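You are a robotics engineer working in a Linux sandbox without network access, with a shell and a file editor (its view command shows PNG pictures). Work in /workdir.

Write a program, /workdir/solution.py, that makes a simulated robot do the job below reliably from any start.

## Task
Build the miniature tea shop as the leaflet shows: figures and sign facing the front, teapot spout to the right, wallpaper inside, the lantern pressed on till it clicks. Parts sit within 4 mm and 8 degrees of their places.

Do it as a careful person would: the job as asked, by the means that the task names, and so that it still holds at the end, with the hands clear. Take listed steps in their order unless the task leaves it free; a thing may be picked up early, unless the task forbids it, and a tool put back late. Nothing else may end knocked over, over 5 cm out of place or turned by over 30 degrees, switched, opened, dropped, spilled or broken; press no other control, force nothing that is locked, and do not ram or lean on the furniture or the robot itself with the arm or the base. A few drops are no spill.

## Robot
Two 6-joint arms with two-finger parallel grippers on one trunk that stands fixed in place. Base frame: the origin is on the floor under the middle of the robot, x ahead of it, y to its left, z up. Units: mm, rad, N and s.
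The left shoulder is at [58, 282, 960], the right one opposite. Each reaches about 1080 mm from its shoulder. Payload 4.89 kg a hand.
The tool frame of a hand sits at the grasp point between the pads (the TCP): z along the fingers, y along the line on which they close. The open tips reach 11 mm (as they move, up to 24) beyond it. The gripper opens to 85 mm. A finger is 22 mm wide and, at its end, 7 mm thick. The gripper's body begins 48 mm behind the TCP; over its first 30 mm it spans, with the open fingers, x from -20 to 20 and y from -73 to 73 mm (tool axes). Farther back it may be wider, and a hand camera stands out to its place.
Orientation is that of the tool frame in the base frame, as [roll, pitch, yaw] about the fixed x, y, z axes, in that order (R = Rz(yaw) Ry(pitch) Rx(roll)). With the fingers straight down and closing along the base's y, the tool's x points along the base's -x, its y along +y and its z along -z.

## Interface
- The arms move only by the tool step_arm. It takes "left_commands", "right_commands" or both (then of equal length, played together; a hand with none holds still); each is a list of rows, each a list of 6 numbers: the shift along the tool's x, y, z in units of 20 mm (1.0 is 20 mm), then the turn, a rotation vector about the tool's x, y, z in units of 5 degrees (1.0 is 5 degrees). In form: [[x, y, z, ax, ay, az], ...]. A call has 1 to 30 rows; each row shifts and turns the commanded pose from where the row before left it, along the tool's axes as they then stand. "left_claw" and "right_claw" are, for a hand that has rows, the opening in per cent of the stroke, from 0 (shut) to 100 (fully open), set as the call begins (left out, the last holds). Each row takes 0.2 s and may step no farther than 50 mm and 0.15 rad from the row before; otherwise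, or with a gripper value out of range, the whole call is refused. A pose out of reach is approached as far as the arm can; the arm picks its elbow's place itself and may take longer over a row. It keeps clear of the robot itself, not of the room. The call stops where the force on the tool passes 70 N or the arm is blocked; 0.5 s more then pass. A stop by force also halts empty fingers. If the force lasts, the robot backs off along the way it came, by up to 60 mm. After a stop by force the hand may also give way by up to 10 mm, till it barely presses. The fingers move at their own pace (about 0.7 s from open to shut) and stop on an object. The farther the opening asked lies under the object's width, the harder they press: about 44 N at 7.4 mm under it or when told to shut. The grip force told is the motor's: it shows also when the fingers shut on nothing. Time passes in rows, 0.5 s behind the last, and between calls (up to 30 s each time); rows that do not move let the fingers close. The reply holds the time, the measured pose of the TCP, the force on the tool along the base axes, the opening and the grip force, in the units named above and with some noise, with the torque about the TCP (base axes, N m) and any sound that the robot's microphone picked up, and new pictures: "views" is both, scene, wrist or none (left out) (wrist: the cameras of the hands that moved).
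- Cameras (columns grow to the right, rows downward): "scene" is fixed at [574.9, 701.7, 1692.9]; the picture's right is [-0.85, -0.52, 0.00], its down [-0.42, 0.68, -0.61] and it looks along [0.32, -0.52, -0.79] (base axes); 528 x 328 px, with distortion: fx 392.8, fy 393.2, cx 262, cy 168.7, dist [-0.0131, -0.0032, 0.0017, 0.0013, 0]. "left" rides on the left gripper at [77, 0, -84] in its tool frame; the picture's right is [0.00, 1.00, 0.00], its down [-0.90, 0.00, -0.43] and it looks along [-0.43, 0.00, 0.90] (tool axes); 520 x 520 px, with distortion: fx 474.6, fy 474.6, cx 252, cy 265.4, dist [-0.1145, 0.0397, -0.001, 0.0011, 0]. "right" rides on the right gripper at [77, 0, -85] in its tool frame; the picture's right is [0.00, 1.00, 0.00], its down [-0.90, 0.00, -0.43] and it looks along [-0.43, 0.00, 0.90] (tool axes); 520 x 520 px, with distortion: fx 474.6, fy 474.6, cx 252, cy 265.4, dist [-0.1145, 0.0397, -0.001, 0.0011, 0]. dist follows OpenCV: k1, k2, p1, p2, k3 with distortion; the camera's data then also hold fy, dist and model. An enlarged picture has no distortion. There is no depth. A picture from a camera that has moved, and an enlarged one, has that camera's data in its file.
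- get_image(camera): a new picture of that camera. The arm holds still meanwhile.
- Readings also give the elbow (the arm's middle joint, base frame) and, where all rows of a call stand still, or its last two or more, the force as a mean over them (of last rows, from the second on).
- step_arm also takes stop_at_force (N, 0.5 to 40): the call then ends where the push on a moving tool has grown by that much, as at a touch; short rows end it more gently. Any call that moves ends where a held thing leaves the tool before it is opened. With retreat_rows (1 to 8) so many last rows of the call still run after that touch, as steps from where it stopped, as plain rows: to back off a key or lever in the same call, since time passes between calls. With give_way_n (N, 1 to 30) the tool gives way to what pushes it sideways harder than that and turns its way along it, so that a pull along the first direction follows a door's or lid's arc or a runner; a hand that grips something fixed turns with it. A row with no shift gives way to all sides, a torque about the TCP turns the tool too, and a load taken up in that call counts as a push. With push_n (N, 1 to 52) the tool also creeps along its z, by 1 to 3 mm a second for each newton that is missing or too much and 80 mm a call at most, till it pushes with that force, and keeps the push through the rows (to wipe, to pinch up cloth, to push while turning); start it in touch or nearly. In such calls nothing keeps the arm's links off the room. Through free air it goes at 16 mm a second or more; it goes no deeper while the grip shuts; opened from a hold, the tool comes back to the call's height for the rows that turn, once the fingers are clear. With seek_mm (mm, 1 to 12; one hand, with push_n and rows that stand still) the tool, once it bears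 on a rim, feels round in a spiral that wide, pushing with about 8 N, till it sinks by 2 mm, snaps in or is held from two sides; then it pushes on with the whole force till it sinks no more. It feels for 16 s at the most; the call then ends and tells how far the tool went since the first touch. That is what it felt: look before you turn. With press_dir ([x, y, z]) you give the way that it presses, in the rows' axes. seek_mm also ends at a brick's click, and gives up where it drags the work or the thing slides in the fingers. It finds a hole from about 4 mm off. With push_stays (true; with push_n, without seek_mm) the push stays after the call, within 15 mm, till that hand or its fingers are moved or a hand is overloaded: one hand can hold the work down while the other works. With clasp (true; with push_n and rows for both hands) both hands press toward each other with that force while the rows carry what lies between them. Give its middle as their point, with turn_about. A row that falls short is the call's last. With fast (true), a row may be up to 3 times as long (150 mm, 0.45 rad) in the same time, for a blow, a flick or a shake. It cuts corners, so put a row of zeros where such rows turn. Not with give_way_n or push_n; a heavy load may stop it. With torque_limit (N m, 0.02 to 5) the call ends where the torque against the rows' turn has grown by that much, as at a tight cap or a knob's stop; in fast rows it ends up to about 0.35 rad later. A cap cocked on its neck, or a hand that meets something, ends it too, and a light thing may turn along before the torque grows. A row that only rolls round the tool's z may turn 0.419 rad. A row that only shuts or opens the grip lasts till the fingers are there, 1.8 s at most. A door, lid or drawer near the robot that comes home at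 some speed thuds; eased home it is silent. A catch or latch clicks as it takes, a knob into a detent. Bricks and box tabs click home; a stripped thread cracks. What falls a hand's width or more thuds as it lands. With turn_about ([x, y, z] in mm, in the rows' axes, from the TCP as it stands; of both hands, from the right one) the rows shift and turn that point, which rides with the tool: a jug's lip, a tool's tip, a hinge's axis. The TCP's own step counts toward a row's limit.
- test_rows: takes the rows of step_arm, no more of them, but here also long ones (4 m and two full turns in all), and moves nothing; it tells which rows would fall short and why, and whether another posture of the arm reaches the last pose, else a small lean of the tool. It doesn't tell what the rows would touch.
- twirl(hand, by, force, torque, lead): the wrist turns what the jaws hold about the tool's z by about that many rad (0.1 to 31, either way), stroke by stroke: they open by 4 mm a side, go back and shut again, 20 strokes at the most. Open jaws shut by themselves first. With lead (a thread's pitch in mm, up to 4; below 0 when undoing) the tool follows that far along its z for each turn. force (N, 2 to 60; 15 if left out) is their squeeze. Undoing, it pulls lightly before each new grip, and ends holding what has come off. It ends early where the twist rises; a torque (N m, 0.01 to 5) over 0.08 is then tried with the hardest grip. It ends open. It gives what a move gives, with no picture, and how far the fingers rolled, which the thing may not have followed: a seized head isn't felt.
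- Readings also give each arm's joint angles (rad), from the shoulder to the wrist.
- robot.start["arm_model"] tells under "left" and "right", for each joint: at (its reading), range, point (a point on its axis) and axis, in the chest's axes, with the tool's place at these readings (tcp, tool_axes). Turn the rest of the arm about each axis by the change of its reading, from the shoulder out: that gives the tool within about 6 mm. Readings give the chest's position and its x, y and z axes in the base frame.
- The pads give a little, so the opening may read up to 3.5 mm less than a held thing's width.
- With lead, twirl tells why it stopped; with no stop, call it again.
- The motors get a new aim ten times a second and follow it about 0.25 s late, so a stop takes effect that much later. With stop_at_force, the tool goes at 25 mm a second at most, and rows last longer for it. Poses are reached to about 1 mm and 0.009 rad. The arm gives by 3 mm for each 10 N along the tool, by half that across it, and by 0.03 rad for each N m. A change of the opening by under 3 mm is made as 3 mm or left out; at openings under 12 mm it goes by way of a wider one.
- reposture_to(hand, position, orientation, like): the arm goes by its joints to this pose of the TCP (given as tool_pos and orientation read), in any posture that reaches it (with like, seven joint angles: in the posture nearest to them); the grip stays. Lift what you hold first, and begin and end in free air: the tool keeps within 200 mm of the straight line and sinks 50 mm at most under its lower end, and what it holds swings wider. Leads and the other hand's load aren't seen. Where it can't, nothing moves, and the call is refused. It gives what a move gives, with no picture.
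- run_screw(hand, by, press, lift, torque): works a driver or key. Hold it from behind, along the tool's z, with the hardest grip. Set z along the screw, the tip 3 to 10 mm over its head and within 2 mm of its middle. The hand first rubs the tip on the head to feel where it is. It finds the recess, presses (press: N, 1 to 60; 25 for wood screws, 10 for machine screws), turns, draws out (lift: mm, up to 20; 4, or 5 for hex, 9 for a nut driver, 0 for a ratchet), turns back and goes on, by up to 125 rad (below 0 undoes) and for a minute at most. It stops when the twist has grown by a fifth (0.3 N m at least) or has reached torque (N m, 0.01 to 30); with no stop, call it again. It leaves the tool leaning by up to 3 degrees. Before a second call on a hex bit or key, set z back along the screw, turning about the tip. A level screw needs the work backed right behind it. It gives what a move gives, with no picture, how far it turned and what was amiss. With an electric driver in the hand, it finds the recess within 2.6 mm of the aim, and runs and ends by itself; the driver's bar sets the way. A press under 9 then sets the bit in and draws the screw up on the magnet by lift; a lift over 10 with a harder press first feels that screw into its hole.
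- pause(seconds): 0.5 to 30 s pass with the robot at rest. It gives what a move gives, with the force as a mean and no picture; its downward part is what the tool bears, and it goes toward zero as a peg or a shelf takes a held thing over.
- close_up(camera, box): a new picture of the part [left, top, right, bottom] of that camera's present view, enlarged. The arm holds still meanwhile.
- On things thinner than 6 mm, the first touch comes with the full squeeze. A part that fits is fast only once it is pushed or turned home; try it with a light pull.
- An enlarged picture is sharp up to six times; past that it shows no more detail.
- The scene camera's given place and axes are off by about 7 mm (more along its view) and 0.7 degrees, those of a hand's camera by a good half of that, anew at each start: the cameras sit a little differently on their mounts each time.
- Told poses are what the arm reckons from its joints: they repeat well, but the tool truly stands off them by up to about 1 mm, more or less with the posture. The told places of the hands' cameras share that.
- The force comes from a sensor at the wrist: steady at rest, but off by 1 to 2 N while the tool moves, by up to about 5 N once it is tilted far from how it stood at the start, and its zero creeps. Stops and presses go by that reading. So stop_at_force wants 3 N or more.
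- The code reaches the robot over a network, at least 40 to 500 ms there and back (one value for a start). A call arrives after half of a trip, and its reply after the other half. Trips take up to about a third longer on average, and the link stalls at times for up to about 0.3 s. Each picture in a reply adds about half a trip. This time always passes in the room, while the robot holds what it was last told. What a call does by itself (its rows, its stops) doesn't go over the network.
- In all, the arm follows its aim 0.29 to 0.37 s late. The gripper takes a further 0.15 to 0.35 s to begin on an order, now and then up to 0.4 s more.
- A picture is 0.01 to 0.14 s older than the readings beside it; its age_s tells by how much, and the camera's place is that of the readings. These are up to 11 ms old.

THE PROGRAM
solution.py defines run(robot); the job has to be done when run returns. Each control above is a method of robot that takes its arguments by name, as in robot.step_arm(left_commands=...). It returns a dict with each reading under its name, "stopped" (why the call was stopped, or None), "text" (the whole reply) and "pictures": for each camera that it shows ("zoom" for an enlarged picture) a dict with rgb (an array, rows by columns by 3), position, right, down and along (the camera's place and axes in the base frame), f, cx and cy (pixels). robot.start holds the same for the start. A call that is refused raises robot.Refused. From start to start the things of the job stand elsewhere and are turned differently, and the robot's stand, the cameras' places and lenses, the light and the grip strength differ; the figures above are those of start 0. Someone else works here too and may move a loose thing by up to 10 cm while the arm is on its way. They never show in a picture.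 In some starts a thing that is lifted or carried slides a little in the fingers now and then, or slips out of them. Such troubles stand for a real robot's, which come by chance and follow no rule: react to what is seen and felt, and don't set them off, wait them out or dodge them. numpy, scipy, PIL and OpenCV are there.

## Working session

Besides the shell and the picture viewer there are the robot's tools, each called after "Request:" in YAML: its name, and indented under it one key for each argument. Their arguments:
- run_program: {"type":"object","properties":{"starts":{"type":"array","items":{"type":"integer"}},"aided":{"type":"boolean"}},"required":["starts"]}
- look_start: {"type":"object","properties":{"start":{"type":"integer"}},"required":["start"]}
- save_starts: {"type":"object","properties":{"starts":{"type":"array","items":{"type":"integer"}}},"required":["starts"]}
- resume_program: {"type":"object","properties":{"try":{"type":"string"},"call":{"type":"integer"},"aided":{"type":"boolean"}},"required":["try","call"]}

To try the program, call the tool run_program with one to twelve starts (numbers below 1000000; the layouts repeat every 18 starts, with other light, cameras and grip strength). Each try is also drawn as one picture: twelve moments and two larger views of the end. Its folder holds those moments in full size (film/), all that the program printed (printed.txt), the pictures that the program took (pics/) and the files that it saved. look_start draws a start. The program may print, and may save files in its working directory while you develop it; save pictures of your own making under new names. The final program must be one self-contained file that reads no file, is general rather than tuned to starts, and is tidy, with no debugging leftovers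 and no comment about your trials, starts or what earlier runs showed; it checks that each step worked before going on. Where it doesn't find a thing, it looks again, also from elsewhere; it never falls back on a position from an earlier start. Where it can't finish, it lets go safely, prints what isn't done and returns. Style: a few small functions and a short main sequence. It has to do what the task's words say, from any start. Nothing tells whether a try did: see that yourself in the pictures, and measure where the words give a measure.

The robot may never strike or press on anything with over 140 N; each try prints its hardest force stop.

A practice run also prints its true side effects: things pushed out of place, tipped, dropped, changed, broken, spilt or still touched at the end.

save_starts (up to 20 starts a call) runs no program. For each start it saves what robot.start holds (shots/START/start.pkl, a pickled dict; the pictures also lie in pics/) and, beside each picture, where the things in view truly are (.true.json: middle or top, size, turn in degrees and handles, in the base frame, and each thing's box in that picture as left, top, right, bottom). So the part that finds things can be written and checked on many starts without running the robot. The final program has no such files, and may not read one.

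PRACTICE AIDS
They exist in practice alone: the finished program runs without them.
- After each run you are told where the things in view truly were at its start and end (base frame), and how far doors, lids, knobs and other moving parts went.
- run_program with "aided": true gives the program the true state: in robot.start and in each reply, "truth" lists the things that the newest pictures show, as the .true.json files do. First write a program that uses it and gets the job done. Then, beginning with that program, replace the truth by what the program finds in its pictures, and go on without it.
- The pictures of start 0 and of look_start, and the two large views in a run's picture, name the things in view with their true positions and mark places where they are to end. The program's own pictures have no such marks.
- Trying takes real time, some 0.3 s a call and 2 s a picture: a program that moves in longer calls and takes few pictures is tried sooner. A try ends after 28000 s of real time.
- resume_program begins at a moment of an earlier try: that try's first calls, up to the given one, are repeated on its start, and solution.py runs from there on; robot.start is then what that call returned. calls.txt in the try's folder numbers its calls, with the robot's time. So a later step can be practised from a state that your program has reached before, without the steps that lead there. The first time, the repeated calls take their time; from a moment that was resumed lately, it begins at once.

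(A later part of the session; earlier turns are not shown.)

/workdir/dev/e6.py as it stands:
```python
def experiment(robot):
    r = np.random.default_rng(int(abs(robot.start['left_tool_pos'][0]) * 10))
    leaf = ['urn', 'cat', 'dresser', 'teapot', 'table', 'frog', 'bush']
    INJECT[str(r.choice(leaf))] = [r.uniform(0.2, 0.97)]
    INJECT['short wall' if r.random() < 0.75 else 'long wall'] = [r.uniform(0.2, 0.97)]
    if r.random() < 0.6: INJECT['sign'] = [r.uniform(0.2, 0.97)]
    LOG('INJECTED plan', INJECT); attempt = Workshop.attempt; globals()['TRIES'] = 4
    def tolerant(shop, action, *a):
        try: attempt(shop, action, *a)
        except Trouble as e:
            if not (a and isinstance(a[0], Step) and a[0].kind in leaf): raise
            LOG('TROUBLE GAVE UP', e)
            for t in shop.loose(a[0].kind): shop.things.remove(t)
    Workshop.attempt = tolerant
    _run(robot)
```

Request:
run_program:
  starts: [108,109,110,111,112,113,115,118]
  aided: true

```text
start 108: the program ran to its end; ended at 3371 s after 1081 calls; force stops 0; side effects: none; picture: runs/027_start108/film.png
truly, at the start (base frame, mm): miniature shop floor middle [908.0, 104.0, 755.0], turned -88.0 degrees; miniature dresser middle [1075.0, -378.0, 776.0], turned -174.0 degrees; miniature counter middle [1048.0, -241.0, 760.0], turned 111.0 degrees; miniature tea urn middle [807.0, -168.0, 767.0], turned 126.0 degrees; miniature teapot middle [817.0, -86.0, 753.0], turned -88.0 degrees; miniature cake middle [880.0, -304.0, 749.0], turned 0.0 degrees; miniature table middle [961.0, -322.0, 758.0], turned 159.0 degrees; miniature stool middle [749.0, -43.0, 753.0], turned 151.0 degrees; miniature plant pot middle [760.0, -108.0, 760.0], turned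 -93.0 degrees; miniature bush middle [970.0, -137.0, 762.0], turned -139.0 degrees; miniature lamp post middle [780.0, -332.0, 777.0], turned -126.0 degrees; small cat figure middle [692.0, -22.0, 769.0], turned -93.0 degrees; small frog figure middle [722.0, -167.0, 768.0], turned 19.0 degrees; small rabbit figure middle [676.0, -278.0, 775.0], turned -70.0 degrees; long miniature wall middle [1005.0, 434.0, 813.0], turned -103.0 degrees; short miniature wall middle [963.0, 516.0, 818.0], turned -103.0 degrees
truly, at the end (base frame, mm): miniature shop floor middle [761.0, 144.0, 755.0], turned -100.0 degrees; miniature dresser middle [828.0, 211.0, 798.0], turned -100.0 degrees; miniature counter middle [766.0, 144.0, 782.0], turned -100.0 degrees; miniature tea urn middle [802.0, 56.0, 789.0], turned 20.0 degrees; miniature teapot middle [773.0, 180.0, 806.0], turned -100.0 degrees; miniature cake middle [760.0, 106.0, 802.0], turned -101.0 degrees; miniature table middle [713.0, 215.0, 780.0], turned -62.0 degrees; miniature stool middle [697.0, 272.0, 775.0], turned -98.0 degrees; miniature stool middle [705.0, 171.0, 775.0], turned 51.0 degrees; miniature plant pot middle [689.0, 105.0, 782.0], turned 167.0 degrees; miniature bush middle [689.0, 105.0, 815.0], turned 27.0 degrees; miniature lamp post middle [678.0, 46.0, 799.0], turned 134.0 degrees; small cat figure middle [812.0, 135.0, 791.0], turned -100.0 degrees; small frog figure middle [657.0, 276.0, 757.0], turned -93.0 degrees; small rabbit figure middle [705.0, 171.0, 815.0], turned -101.0 degrees; long miniature wall middle [842.0, 131.0, 811.0], turned -100.0 degrees
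Mishap: the frog is not where it was.
Mishap: the right hand was stopped on its way (injected drop).
Mishap: there is no way to get at the bush.
Mishap: the left hand was stopped on its way (injected drop).

start 109: the program ran to its end; ended at 2357 s after 755 calls; force stops 0; side effects: none; picture: runs/027_start109/film.png
truly, at the start (base frame, mm): miniature shop floor middle [864.0, -40.0, 755.0], turned -87.0 degrees; miniature dresser middle [978.0, -270.0, 776.0], turned -6.0 degrees; miniature counter middle [789.0, -408.0, 760.0], turned 88.0 degrees; miniature tea urn middle [669.0, -155.0, 767.0], turned 8.0 degrees; miniature teapot middle [830.0, -254.0, 753.0], turned -104.0 degrees; miniature cake middle [730.0, -289.0, 749.0], turned -94.0 degrees; miniature table middle [985.0, -381.0, 758.0], turned 101.0 degrees; miniature stool middle [903.0, -330.0, 753.0], turned -38.0 degrees; miniature stool middle [883.0, -530.0, 753.0], turned -144.0 degrees; miniature plant pot middle [765.0, -228.0, 760.0], turned 98.0 degrees; miniature bush middle [717.0, 52.0, 762.0], turned 6.0 degrees; miniature lamp post middle [914.0, -221.0, 777.0], turned 27.0 degrees; small cat figure middle [664.0, -228.0, 769.0], turned -72.0 degrees; small frog figure middle [668.0, -296.0, 768.0], turned -100.0 degrees; small rabbit figure middle [673.0, -411.0, 775.0], turned -68.0 degrees; long miniature wall middle [1029.0, 269.0, 813.0], turned -86.0 degrees
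truly, at the end (base frame, mm): miniature shop floor middle [754.0, -42.0, 755.0], turned -87.0 degrees; miniature dresser middle [804.0, 38.0, 798.0], turned -87.0 degrees; miniature counter middle [760.0, -42.0, 782.0], turned -86.0 degrees; miniature tea urn middle [813.0, -119.0, 789.0], turned -79.0 degrees; miniature teapot middle [758.0, -5.0, 806.0], turned -87.0 degrees; miniature cake middle [763.0, -80.0, 802.0], turned 180.0 degrees; miniature table middle [665.0, -116.0, 780.0], turned -34.0 degrees; miniature stool middle [693.0, -30.0, 775.0], turned -125.0 degrees; miniature stool middle [688.0, 62.0, 775.0], turned 130.0 degrees; miniature plant pot middle [693.0, -98.0, 782.0], turned 6.0 degrees; miniature bush middle [778.0, 163.0, 762.0], turned 6.0 degrees; miniature lamp post middle [721.0, -172.0, 771.0], turned -166.0 degrees; small cat figure middle [806.0, -40.0, 791.0], turned -87.0 degrees; small frog figure middle [688.0, 62.0, 808.0], turned -88.0 degrees; small rabbit figure middle [694.0, -30.0, 815.0], turned -87.0 degrees; long miniature wall middle [1029.0, 269.0, 813.0], turned -86.0 degrees
Mishap: the urn is not where it was.
Mishap: the right hand was stopped on its way (injected drop).
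Mishap: there is no way to get at the table.
Mishap: the table is not where it was put.
Mishap: not found: table.
Mishap: the right hand was stopped on its way (stopped in row 6 (right hand): the force on the tool changed by as much as was asked; the commanded pose now lies on the row's line, as far along as the tool got).
Mishap: the right hand was stopped on its way (stopped in row 6 (right hand): the force on the tool changed by as much as was asked; the commanded pose now lies on the row's line, as far along as the tool got).
Mishap: the right hand was stopped on its way (stopped in row 6 (right hand): the force on the tool changed by as much as was asked; the commanded pose now lies on the row's line, as far along as the tool got).
Mishap: the lamp post is not where it should be.
Stopped: the lamp post is not where it should be. Not fitted: lamp post, bush, lantern, awning, long wall, short wall, short wall, sign.

start 110: the program ran to its end; ended at 2269 s after 713 calls; force stops 0; side effects: none; picture: runs/027_start110/film.png
truly, at the start (base frame, mm): miniature shop floor middle [820.0, 47.0, 755.0], turned -30.0 degrees; miniature dresser middle [664.0, -407.0, 776.0], turned 6.0 degrees; miniature counter middle [995.0, -298.0, 760.0], turned 78.0 degrees; miniature tea urn middle [903.0, -366.0, 767.0], turned 113.0 degrees; miniature teapot middle [926.0, -166.0, 753.0], turned -65.0 degrees; miniature cake middle [827.0, -453.0, 749.0], turned -62.0 degrees; miniature table middle [857.0, -157.0, 758.0], turned -60.0 degrees; miniature stool middle [818.0, -312.0, 753.0], turned -89.0 degrees; miniature stool middle [836.0, -239.0, 753.0], turned -71.0 degrees; miniature plant pot middle [756.0, -203.0, 760.0], turned -114.0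 degrees; miniature bush middle [919.0, -296.0, 762.0], turned 67.0 degrees; miniature lamp post middle [758.0, -421.0, 777.0], turned 115.0 degrees; small cat figure middle [658.0, -149.0, 769.0], turned 58.0 degrees; small frog figure middle [674.0, -264.0, 768.0], turned -92.0 degrees; small rabbit figure middle [676.0, -345.0, 775.0], turned -133.0 degrees; long miniature wall middle [984.0, 417.0, 813.0], turned -80.0 degrees
truly, at the end (base frame, mm): miniature shop floor middle [791.0, 81.0, 755.0], turned -2.0 degrees; miniature dresser middle [715.0, 139.0, 798.0], turned -3.0 degrees; miniature counter middle [792.0, 87.0, 782.0], turned 178.0 degrees; miniature tea urn middle [873.0, 133.0, 789.0], turned -125.0 degrees; miniature teapot middle [754.0, 88.0, 806.0], turned -2.0 degrees; miniature cake middle [829.0, 85.0, 802.0], turned 111.0 degrees; miniature table middle [727.0, 24.0, 780.0], turned -62.0 degrees; miniature stool middle [681.0, 25.0, 775.0], turned -90.0 degrees; miniature stool middle [773.0, 22.0, 775.0], turned -74.0 degrees; miniature plant pot middle [841.0, 16.0, 782.0], turned 20.0 degrees; miniature bush middle [841.0, 16.0, 815.0], turned 129.0 degrees; miniature lamp post middle [901.0, 13.0, 799.0], turned -72.0 degrees; small cat figure middle [786.0, 122.0, 795.0], turned 4.0 degrees; small frog figure middle [681.0, 25.0, 808.0], turned -3.0 degrees; small rabbit figure middle [773.0, 23.0, 815.0], turned -3.0 degrees; long miniature wall middle [819.0, 203.0, 788.0], turned -11.0 degrees
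Mishap: the right hand was stopped on its way (injected drop).
Mishap: the long wall is not where it was.
Mishap: the left hand was stopped on its way (injected drop).
Mishap: there is no way to get at the long wall.
Mishap: there is no way to get at the long wall.
Stopped: there is no way to get at the long wall. Not fitted: awning, long wall, short wall, short wall, sign.

start 111: the program ran to its end; ended at 2636 s after 977 calls; force stops 0; side effects: none; picture: runs/027_start111/film.png
truly, at the start (base frame, mm): miniature shop floor middle [897.0, 149.0, 755.0], turned -91.0 degrees; miniature dresser middle [1085.0, -312.0, 776.0], turned -65.0 degrees; miniature counter middle [808.0, -151.0, 760.0], turned -119.0 degrees; miniature tea urn middle [700.0, 90.0, 767.0], turned -45.0 degrees; miniature teapot middle [875.0, -49.0, 753.0], turned -79.0 degrees; miniature cake middle [968.0, -187.0, 749.0], turned 153.0 degrees; miniature table middle [965.0, -77.0, 758.0], turned 126.0 degrees; miniature stool middle [671.0, 155.0, 753.0], turned 160.0 degrees; miniature stool middle [760.0, 114.0, 753.0], turned -140.0 degrees; miniature plant pot middle [821.0, -37.0, 760.0], turned -5.0 degrees; miniature bush middle [678.0, 29.0, 762.0], turned -93.0 degrees; miniature lamp post middle [936.0, -327.0, 777.0], turned -9.0 degrees; small cat figure middle [671.0, -47.0, 769.0], turned -55.0 degrees; small frog figure middle [674.0, -148.0, 768.0], turned -88.0 degrees; small rabbit figure middle [759.0, -309.0, 775.0], turned -119.0 degrees; long miniature wall middle [986.0, 473.0, 813.0], turned -92.0 degrees
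truly, at the end (base frame, mm): miniature shop floor middle [823.0, 136.0, 755.0], turned -89.0 degrees; miniature dresser middle [877.0, 215.0, 798.0], turned -89.0 degrees; miniature counter middle [830.0, 137.0, 782.0], turned -88.0 degrees; miniature tea urn middle [880.0, 57.0, 789.0], turned 41.0 degrees; miniature teapot middle [829.0, 175.0, 806.0], turned -89.0 degrees; miniature cake middle [831.0, 99.0, 802.0], turned 175.0 degrees; miniature table middle [762.0, 197.0, 780.0], turned -148.0 degrees; miniature stool middle [762.0, 243.0, 775.0], turned 71.0 degrees; miniature stool middle [763.0, 150.0, 775.0], turned 91.0 degrees; miniature plant pot middle [760.0, 83.0, 782.0], turned -144.0 degrees; miniature bush middle [760.0, 83.0, 815.0], turned 178.0 degrees; miniature lamp post middle [762.0, 23.0, 799.0], turned -98.0 degrees; small cat figure middle [875.0, 137.0, 791.0], turned -89.0 degrees; small frog figure middle [762.0, 242.0, 808.0], turned -90.0 degrees; small rabbit figure middle [763.0, 151.0, 815.0], turned -90.0 degrees; long miniature wall middle [905.0, 137.0, 811.0], turned -89.0 degrees
Mishap: the right hand was stopped on its way (injected drop).
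Mishap: the stool is not where it was.
Mishap: the left hand was stopped on its way (injected drop).
Mishap: the left hand did not get through.

start 112: the program ran to its end; ended at 1148 s after 365 calls; force stops 0; side effects: none; picture: runs/027_start112/film.png
truly, at the start (base frame, mm): miniature shop floor middle [890.0, 60.0, 755.0], turned -87.0 degrees; miniature dresser middle [796.0, -271.0, 776.0], turned -94.0 degrees; miniature counter middle [1044.0, -175.0, 760.0], turned -98.0 degrees; miniature tea urn middle [725.0, 49.0, 767.0], turned 76.0 degrees; miniature teapot middle [869.0, -145.0, 753.0], turned -8.0 degrees; miniature cake middle [1034.0, 42.0, 749.0], turned -46.0 degrees; miniature table middle [739.0, -20.0, 758.0], turned 124.0 degrees; miniature stool middle [937.0, -154.0, 753.0], turned 16.0 degrees; miniature stool middle [784.0, -386.0, 753.0], turned -39.0 degrees; miniature plant pot middle [750.0, -94.0, 760.0], turned -86.0 degrees; miniature bush middle [659.0, -184.0, 762.0], turned -44.0 degrees; miniature lamp post middle [987.0, -342.0, 777.0], turned -163.0 degrees; small cat figure middle [651.0, -88.0, 769.0], turned 3.0 degrees; small frog figure middle [805.0, -172.0, 768.0], turned 4.0 degrees; small rabbit figure middle [694.0, -287.0, 775.0], turned -113.0 degrees; long miniature wall middle [979.0, 402.0, 813.0], turned -101.0 degrees
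truly, at the end (base frame, mm): miniature shop floor middle [760.0, 104.0, 755.0], turned -86.0 degrees; miniature dresser middle [810.0, 185.0, 798.0], turned -87.0 degrees; miniature counter middle [766.0, 104.0, 782.0], turned 93.0 degrees; miniature tea urn middle [820.0, 28.0, 789.0], turned -10.0 degrees; miniature teapot middle [869.0, -145.0, 753.0], turned -8.0 degrees; miniature cake middle [1034.0, 42.0, 749.0], turned -46.0 degrees; miniature table middle [868.0, -220.0, 758.0], turned 124.0 degrees; miniature stool middle [937.0, -154.0, 753.0], turned 16.0 degrees; miniature stool middle [784.0, -386.0, 753.0], turned -39.0 degrees; miniature plant pot middle [750.0, -94.0, 760.0], turned -86.0 degrees; miniature bush middle [659.0, -184.0, 762.0], turned -44.0 degrees; miniature lamp post middle [987.0, -342.0, 777.0], turned -163.0 degrees; small cat figure middle [812.0, 107.0, 791.0], turned -86.0 degrees; small frog figure middle [805.0, -172.0, 768.0], turned 4.0 degrees; small rabbit figure middle [694.0, -287.0, 775.0], turned -113.0 degrees; long miniature wall middle [979.0, 402.0, 813.0], turned -101.0 degrees
Mishap: the left hand was stopped on its way (injected drop).
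Mishap: there is no way to move the cake.
Mishap: there is no way to move the cake.
Mishap: there is no way to move the cake.
Mishap: there is no way to move the cake.
Stopped: there is no way to move the cake. Not fitted: cake, teapot, stool, table, stool, frog, rabbit, plant pot, lamp post, bush, lantern, awning, long wall, short wall, short wall, sign.

start 113: the program ran to its end; ended at 3265 s after 1104 calls; force stops 0; side effects: none; picture: runs/027_start113/film.png
truly, at the start (base frame, mm): miniature shop floor middle [919.0, 31.0, 755.0], turned -90.0 degrees; miniature dresser middle [988.0, -189.0, 776.0], turned 27.0 degrees; miniature counter middle [691.0, -52.0, 760.0], turned 155.0 degrees; miniature tea urn middle [876.0, -477.0, 767.0], turned -15.0 degrees; miniature teapot middle [884.0, -171.0, 753.0], turned 8.0 degrees; miniature cake middle [793.0, -108.0, 749.0], turned -90.0 degrees; miniature table middle [754.0, 122.0, 758.0], turned -38.0 degrees; miniature stool middle [776.0, -198.0, 753.0], turned 170.0 degrees; miniature stool middle [940.0, -243.0, 753.0], turned 101.0 degrees; miniature plant pot middle [825.0, -200.0, 760.0], turned -85.0 degrees; miniature bush middle [938.0, -300.0, 762.0], turned -14.0 degrees; miniature lamp post middle [721.0, -353.0, 777.0], turned 121.0 degrees; small cat figure middle [671.0, -144.0, 769.0], turned 164.0 degrees; small frog figure middle [663.0, -207.0, 768.0], turned 128.0 degrees; small rabbit figure middle [652.0, -297.0, 775.0], turned -89.0 degrees; long miniature wall middle [969.0, 406.0, 813.0], turned -78.0 degrees
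truly, at the end (base frame, mm): miniature shop floor middle [731.0, 32.0, 755.0], turned -89.0 degrees; miniature dresser middle [785.0, 110.0, 798.0], turned -89.0 degrees; miniature counter middle [737.0, 32.0, 782.0], turned -90.0 degrees; miniature tea urn middle [787.0, -47.0, 789.0], turned -104.0 degrees; miniature teapot middle [737.0, 71.0, 806.0], turned -89.0 degrees; miniature cake middle [737.0, -5.0, 802.0], turned -179.0 degrees; miniature table middle [670.0, 93.0, 780.0], turned -128.0 degrees; miniature stool middle [671.0, 48.0, 775.0], turned 81.0 degrees; miniature stool middle [670.0, 140.0, 775.0], turned -103.0 degrees; miniature plant pot middle [668.0, -20.0, 782.0], turned -160.0 degrees; miniature bush middle [980.0, -504.0, 754.0], turned -151.0 degrees; miniature lamp post middle [668.0, -80.0, 799.0], turned 32.0 degrees; small cat figure middle [783.0, 32.0, 791.0], turned -89.0 degrees; small frog figure middle [671.0, 140.0, 808.0], turned -91.0 degrees; small rabbit figure middle [671.0, 48.0, 815.0], turned -90.0 degrees; long miniature wall middle [813.0, 33.0, 811.0], turned -89.0 degrees
Mishap: the right hand was stopped on its way (injected drop).
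Mishap: the fingers did not close on the bush.
Mishap: the bush does not go into its place.
Mishap: the bush does not go into its place.
Mishap: the left hand was stopped on its way (injected drop).

start 115: the program ran to its end; ended at 2493 s after 891 calls; force stops 0; side effects: none; picture: runs/027_start115/film.png
truly, at the start (base frame, mm): miniature shop floor middle [907.0, 91.0, 755.0], turned -88.0 degrees; miniature dresser middle [820.0, -223.0, 776.0], turned -95.0 degrees; miniature counter middle [992.0, -269.0, 760.0], turned 63.0 degrees; miniature tea urn middle [705.0, 128.0, 767.0], turned -78.0 degrees; miniature teapot middle [882.0, -231.0, 753.0], turned -90.0 degrees; miniature cake middle [957.0, -136.0, 749.0], turned 139.0 degrees; miniature table middle [872.0, -99.0, 758.0], turned 30.0 degrees; miniature stool middle [661.0, -388.0, 753.0], turned 83.0 degrees; miniature stool middle [785.0, -308.0, 753.0], turned -58.0 degrees; miniature plant pot middle [699.0, -23.0, 760.0], turned -131.0 degrees; miniature bush middle [758.0, 21.0, 762.0], turned 13.0 degrees; miniature lamp post middle [810.0, -410.0, 777.0], turned -147.0 degrees; small cat figure middle [668.0, -150.0, 769.0], turned -70.0 degrees; small frog figure middle [797.0, -131.0, 768.0], turned -75.0 degrees; small rabbit figure middle [663.0, -312.0, 775.0], turned -11.0 degrees; long miniature wall middle [935.0, 400.0, 813.0], turned -90.0 degrees
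truly, at the end (base frame, mm): miniature shop floor middle [740.0, 76.0, 755.0], turned -88.0 degrees; miniature dresser middle [792.0, 155.0, 798.0], turned -88.0 degrees; miniature counter middle [746.0, 77.0, 782.0], turned 92.0 degrees; miniature tea urn middle [797.0, -2.0, 789.0], turned -27.0 degrees; miniature teapot middle [745.0, 114.0, 806.0], turned -88.0 degrees; miniature cake middle [748.0, 38.0, 802.0], turned -155.0 degrees; miniature table middle [677.0, 136.0, 780.0], turned -58.0 degrees; miniature stool middle [676.0, 182.0, 775.0], turned -5.0 degrees; miniature stool middle [679.0, 90.0, 775.0], turned -146.0 degrees; miniature plant pot middle [678.0, 22.0, 782.0], turned 141.0 degrees; miniature bush middle [678.0, 22.0, 815.0], turned -75.0 degrees; miniature lamp post middle [680.0, -38.0, 799.0], turned 124.0 degrees; small cat figure middle [792.0, 78.0, 791.0], turned -88.0 degrees; small frog figure middle [676.0, 182.0, 808.0], turned -90.0 degrees; small rabbit figure middle [679.0, 90.0, 815.0], turned -89.0 degrees; long miniature wall middle [822.0, 78.0, 811.0], turned -88.0 degrees
Mishap: the left hand was stopped on its way (injected drop).
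Mishap: the left hand was stopped on its way (injected drop).
Mishap: the left hand did not get through.

start 118: the program ran to its end; ended at 1916 s after 662 calls; force stops 0; side effects: none; picture: runs/027_start118/film.png
truly, at the start (base frame, mm): miniature shop floor middle [794.0, 64.0, 755.0], turned -177.0 degrees; miniature dresser middle [761.0, -87.0, 776.0], turned 177.0 degrees; miniature counter middle [895.0, -119.0, 760.0], turned -179.0 degrees; miniature tea urn middle [805.0, -194.0, 767.0], turned 122.0 degrees; miniature teapot middle [875.0, -261.0, 753.0], turned -85.0 degrees; miniature cake middle [805.0, -432.0, 749.0], turned -82.0 degrees; miniature table middle [989.0, -278.0, 758.0], turned 21.0 degrees; miniature stool middle [983.0, -358.0, 753.0], turned 173.0 degrees; miniature stool middle [673.0, -395.0, 753.0], turned 132.0 degrees; miniature plant pot middle [689.0, -95.0, 760.0], turned -121.0 degrees; miniature bush middle [952.0, -195.0, 762.0], turned -113.0 degrees; miniature lamp post middle [819.0, -313.0, 777.0], turned 89.0 degrees; small cat figure middle [682.0, -157.0, 769.0], turned -91.0 degrees; small frog figure middle [708.0, -222.0, 768.0], turned -70.0 degrees; small rabbit figure middle [663.0, -339.0, 775.0], turned -102.0 degrees; long miniature wall middle [1024.0, 376.0, 813.0], turned -86.0 degrees
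truly, at the end (base frame, mm): miniature shop floor middle [794.0, 64.0, 755.0], turned -177.0 degrees; miniature dresser middle [875.0, 13.0, 798.0], turned -177.0 degrees; miniature counter middle [795.0, 58.0, 782.0], turned -177.0 degrees; miniature tea urn middle [718.0, 5.0, 789.0], turned -35.0 degrees; miniature teapot middle [833.0, 60.0, 806.0], turned -177.0 degrees; miniature cake middle [757.0, 56.0, 802.0], turned -132.0 degrees; miniature table middle [989.0, -278.0, 758.0], turned 21.0 degrees; miniature stool middle [983.0, -358.0, 753.0], turned 173.0 degrees; miniature stool middle [674.0, -393.0, 753.0], turned 142.0 degrees; miniature plant pot middle [675.0, -150.0, 760.0], turned 48.0 degrees; miniature bush middle [952.0, -195.0, 762.0], turned -113.0 degrees; miniature lamp post middle [819.0, -313.0, 777.0], turned 89.0 degrees; small cat figure middle [797.0, 12.0, 791.0], turned -174.0 degrees; small frog figure middle [708.0, -222.0, 768.0], turned -70.0 degrees; small rabbit figure middle [663.0, -339.0, 775.0], turned -102.0 degrees; long miniature wall middle [1024.0, 376.0, 813.0], turned -86.0 degrees
Mishap: the right hand was stopped on its way (injected drop).
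Mishap: the cake is not where it should be.
Mishap: the teapot is not where it should be.
Mishap: the floor is not where it was.
Mishap: the floor is not where it was.
Mishap: the floor is not where it was.
Mishap: the floor is not where it was.
Stopped: the floor is not where it was. Not fitted: stool, table, stool, frog, rabbit, plant pot, lamp post, bush, lantern, awning, long wall, short wall, short wall, sign.
```

```bash
cd /workdir; python dev/sum.py 027_start118 027_start112 | cut -c1-190
```

```text
== 027_start118
: [0|0] INJECTED plan {'cat': [0.4579505727015789], 'long wall': [0.9656558366641019], 'sign': [0.3739385518708146]}
urn: [64|216] inspect floor [ 0.6 -0.2 5.9 0.1 0.2 -0 ] 0.98 still [ 0.2 -0.4 0.9 -0.1 -1.1 0 ] [0.67] true [ 1.5 -0.2 0.1 0 1 ]
urn: [68|222] lowered urn True [ 0.2 -0.1 3 0.2 0 -0 ]
urn: [72|227] refit urn(715,4.7,762,-177) m0.37 d[2.9 1.6 0 ]
urn: [72|227] sits urn False [ 2.9 1.6 0 -0 0 -0 ]
cat: [87|279] way cat m0.22 [ 0.5 -0 61.2] 3
cat: [89|286] refit cat(684.9,-154.9,740,-38) m0.18 d[ 0 3.8 -3.7]
cat: [101|305] INJECTED DROP cat (750.6,-58.5,893.1,154.9)
cat: [105|311] !! TROUBLE the right hand was stopped on its way (injected drop)
cat: [106|316] take_stock
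cat: [108|323] MOVED plant pot(690.2,-96,740,0) [-15.2 -54 -0.5 0 0 ]
cat: [121|358] refit plant pot(690.2,-96,740,0) m0.00 d[0 0 0] FAILED
cat: [130|397] fallen? cat m0.42 n304 [ 833.6 -205.9 762.6] up [9.7 2.3 1.2] lean 83 true [-4.6 1 -4.8 -6.4 83 ] 4 22s
cat: [139|438] fallen? cat m0.30 n637 [ 831.7 -205.2 762.3] up [9.4 3 1.3] lean 82 true [-2.9 0.1 -4.5 -1.4 83 ] 8 34s
cat: [139|438] hunted cat(834.6,-175.2,758.7,14.4) None fallen
cat: [139|438] rescue right w36 c2.9 y88t22r-13>y-90t-60r0 (786.2,-175.7,740,-120) up [0 0 1]
cat: [141|473] MOVED cat(834.6,-175.2,758.7,14.4) [-2.9 0.1 -4.5 -1.4 83 ]
cat: [157|503] lowered cat True [-0.2 0.4 3 -0 0.4 0.2]
cat: [166|523] way cat m0.23 [ -1.4 1.1 110.4] 3
cat: [173|545] way cat m0.26 [ 1.2 2 -113.6] 3
cat: [186|572] inspect floor [ 0.7 -1.1 5.7 0.1 0.3 -0.1] 0.98 SLID [0 0.3 0.1 0.1 0 4 ] [0.64] true [ 0.2 0.6 -0.5 2 0 ]
cat: [192|584] seek [-0.8, -2, -9] it sank and bears again, or
cat: [192|584] lowered cat True [ 0.8 2.2 -5.8 -0 -0.2 0.5]
dresser: [211|645] refit dresser(759.4,-86.1,740,177.8) m0.44 d[ 2.9 -0.6 2.1]
dresser: [220|660] inspect floor [ 0.5 -0.9 5.8 0.1 0.3 -0.1] 0.94 still [ 0 -0.1 0.2 -0 0.1 -0 ] [0.64] true [ 2.6 -0.4 0.1 -0.9 2 ]
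dresser: [224|667] lowered dresser True [-0.4 -0 2.5 0.1 0 0 ]
counter: [255|751] inspect floor [-0.4 -1.5 6 0.1 0.2 0 ] 0.95 still [-0.3 -0.1 0.2 -0.1 0.2 0 ] [0.79] true [-2.6 -1.1 -0 0.1 1 ]
counter: [258|756] lowered counter True [ 0.7 0.1 2.6 0 -0.3 -0.1]
cake: [271|799] refit cake(808.3,-431.1,740,0) m0.62 d[0.3 5.3 0 ]
cake: [284|820] inspect floor [-0.6 -1.4 6.2 0.2 0.4 0 ] 0.92 still [-0.1 -0.2 0.8 -0 -0.3 0 ] [0.68] true [ 2.7 -0.5 -3.6 0 1 ]
cake: [286|825] lowered cake True [-0.1 -0.5 2.9 -0.1 -0.3 -0.2]
cake: [290|830] MOVED cake(757.7,56.7,793,-177) [ 6.3 -0.7 2.8 0 33 ]
cake: [290|830] refit cake(757.7,56.7,793,-177) m0.06 d[0 0 0] FAILED
cake: [298|856] way cake m0.03 [-0.8 0 -0 ] 3
cake: [298|856] !! TROUBLE the cake is not where it should be
cake: [298|856] placed cake true-meant [ 6.3 -0.7 2.8 0 33 ]
cake: [300|865] take_stock
cake: [323|942] fallen? cake m0.38 n207 [766.9 56.7 809.7] up [ 5.1 -0.6 8.6] lean 31 true [-1.3 -0.4 0.9 0 33 ] 4 21s
cake: [332|982] fallen? cake m0.35 n602 [766.6 56.5 810.1] up [-3.2 4.4 8.4] lean 33 true [-1 -0.2 0.4 0 33 ] 8 44s
cake: [332|982] hunted cake(760.1,55.3,799.9,68.5) None fallen
cake: [332|982] rescue left w26 c0.8 y4t-18r-4>y-60t15r0 (785,-150,740,0) up [0 0 1]
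cake: [334|1017] MOVED cake(760.1,55.3,799.9,68.5) [-1 -0.2 0.4 0 33 ]
cake: [357|1066] refit cake(788.4,-149.2,740,0) m0.64 d[3.4 0.5 0 ]
cake: [370|1088] inspect floor [ 0.4 -1.3 6.1 0.2 0.4 -0 ] 0.92 still [ 0.2 -0.1 -0 -0 0.1 -0 ] [0.69] true [ 3.3 -0.1 -3.8 0 1 ]
cake: [375|1099] seek [-3.4, -0.6, -9] it sank and bears again, or
cake: [375|1099] lowered cake True [ 3 0.3 -6.1 0.1 0 0.1]
cake: [379|1103] refit cake(755.2,56.4,793,-177) m0.49 d[ 2.4 -0 0 ]
teapot: [386|1127] way teapot m0.18 [-3.1 -3.2 1.9] 3
teapot: [389|1138] refit teapot(876.3,-262.4,740,-85.1) m0.46 d[ 3.3 0.5 -1.1]
teapot: [402|1163] inspect floor [ 1.1 0.1 6.2 0.2 0.3 -0 ] 0.94 SLID [ 2.2 -0 -0.6 0.3 -1.3 -6.6] [0.63] true [ 3.6 -1 0.9 -0.5 9 ]
teapot: [412|1189] MOVED teapot(832.4,60.3,793,-177) [ 44 46.7 -31 -54 74 ]
teapot: [416|1200] way teapot m0.00 [ 1 -1 90.7] 3
teapot: [416|1200] !! TROUBLE the teapot is not where it should be
teapot: [416|1200] placed teapot true-meant [ 44 46.7 -31 -54 74 ]
teapot: [418|1210] take_stock
teapot: [442|1290] fallen? teapot m0.29 n99 [877.2 108.1 771.8] up [-8.9 -0.6 -4.5] lean 117 true [-3.8 -3.6 3.3 75.8 74 ] 4 14s
teapot: [451|1329] fallen? teapot m0.26 n258 [876.7 106.4 774.4] up [ 9.7 -0.1 2.5] lean 76 true [-3.3 -1.8 0.5 75.2 74 ] 8 35s
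teapot: [451|1329] hunted teapot(884.6,116.1,770.8,53.8) None fallen
teapot: [451|1329] rescue left w24 c5.6 y51t16r-1>y90t-60r0 (810,249.6,740,90) up [0 0 1]
teapot: [453|1360] MOVED teapot(884.6,116.1,770.8,53.8) [-3.3 -1.8 0.5 75.2 74 ]
teapot: [479|1413] way teapot m0.58 [ 4.3 1.1 35.3] 3
teapot: [479|1413] placed teapot true-meant [-2 4 0 35 0]
stool: [535|1546] !! TROUBLE the floor is not where it was
stool: [538|1556] take_stock
stool: [579|1668] !! TROUBLE the floor is not where it was
stool: [582|1678] take_stock
stool: [620|1788] !! TROUBLE the floor is not where it was
stool: [623|1798] take_stock
stool: [659|1906] !! TROUBLE the floor is not where it was
stool: [662|1916] end; real 2296
== 027_start112
: [0|0] INJECTED plan {'urn': [0.6110250869978948], 'short wall': [0.7460148757043255]}
slide floor: [63|228] {'left_claw': 52.94117647058823} heard: thud
slide floor: [64|230] INJECTED DROP urn (731.9,305.3,882.1,-180)
slide floor: [68|236] !! TROUBLE the left hand was stopped on its way (injected drop)
slide floor: [69|240] take_stock
slide floor: [92|324] fallen? urn m0.41 n248 [716.2 288.1 755.5] up [-10 0.5 0 ] lean 90 true [-2.1 2.4 -0.4 -0 90 ] 4 16s
slide floor: [101|363] fallen? urn m0.44 n760 [716.3 288 756 ] up [ 4.4 -9 0.2] lean 89 true [-2.2 2.4 -0.9 0 90 ] 8 34s
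slide floor: [101|363] hunted urn(723.5,262,755.5,14.8) None fallen
slide floor: [105|407] MOVED urn(723.5,262,755.5,14.8) [-2.2 2.4 -0.9 0 90 ]
urn: [140|493] rescue left w30 c2.8 y-72t29r-4>y90t-60r0 (760,325,740,150) up [0 0 1]
dresser: [222|707] way dresser m0.51 [ 0.3 0.4 -179.8] 3
cake: [315|938] !! TROUBLE there is no way to move the cake
cake: [316|948] take_stock
cake: [332|992] !! TROUBLE there is no way to move the cake
cake: [333|1017] take_stock
cake: [348|1060] !! TROUBLE there is no way to move the cake
cake: [349|1082] take_stock
cake: [364|1126] !! TROUBLE there is no way to move the cake
cake: [365|1148] end; real 1504
```

```bash
cd /workdir && ls && wc -l src/*.py && ls dev && ls -d */ | head -50
```

```text
__pycache__
dev
pics
runs
shots
solution.py
src
src_c2
src_c3
src_c5
src_c7
start0
tmp
   83 src/00_head.py
  265 src/10_models.py
  212 src/20_vision.py
  133 src/25_search.py
   92 src/27_hunt.py
  140 src/30_arm.py
  230 src/40_plan.py
  114 src/45_rescue.py
  698 src/50_shop.py
 1967 total
build.sh
debug.py
dry.py
e1.py
e2.py
e3.py
e4.py
e5.py
e6.py
ed.py
geo.py
lay.py
leaf.py
lg.sh
lib0.py
lib1.py
mont.py
pick.py
q.py
show.py
side.py
sum.py
t.py
t1.py
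t10.py
t11.py
t12.py
t13.py
t14.py
t15.py
t16.py
t17.py
t18.py
t19.py
t2.py
t20.py
t21.py
t22.py
t23.py
t24.py
t25.py
t26.py
t27.py
t28.py
t29.py
t3.py
t30.py
t31.py
t32.py
t33.py
t34.py
t35.py
t36.py
t37.py
t38.py
t39.py
t4.py
t5.py
t6.py
t7.py
t8.py
t9.py
trace.py
__pycache__/
dev/
pics/
runs/
shots/
src/
src_c2/
src_c3/
src_c5/
src_c7/
start0/
tmp/
```

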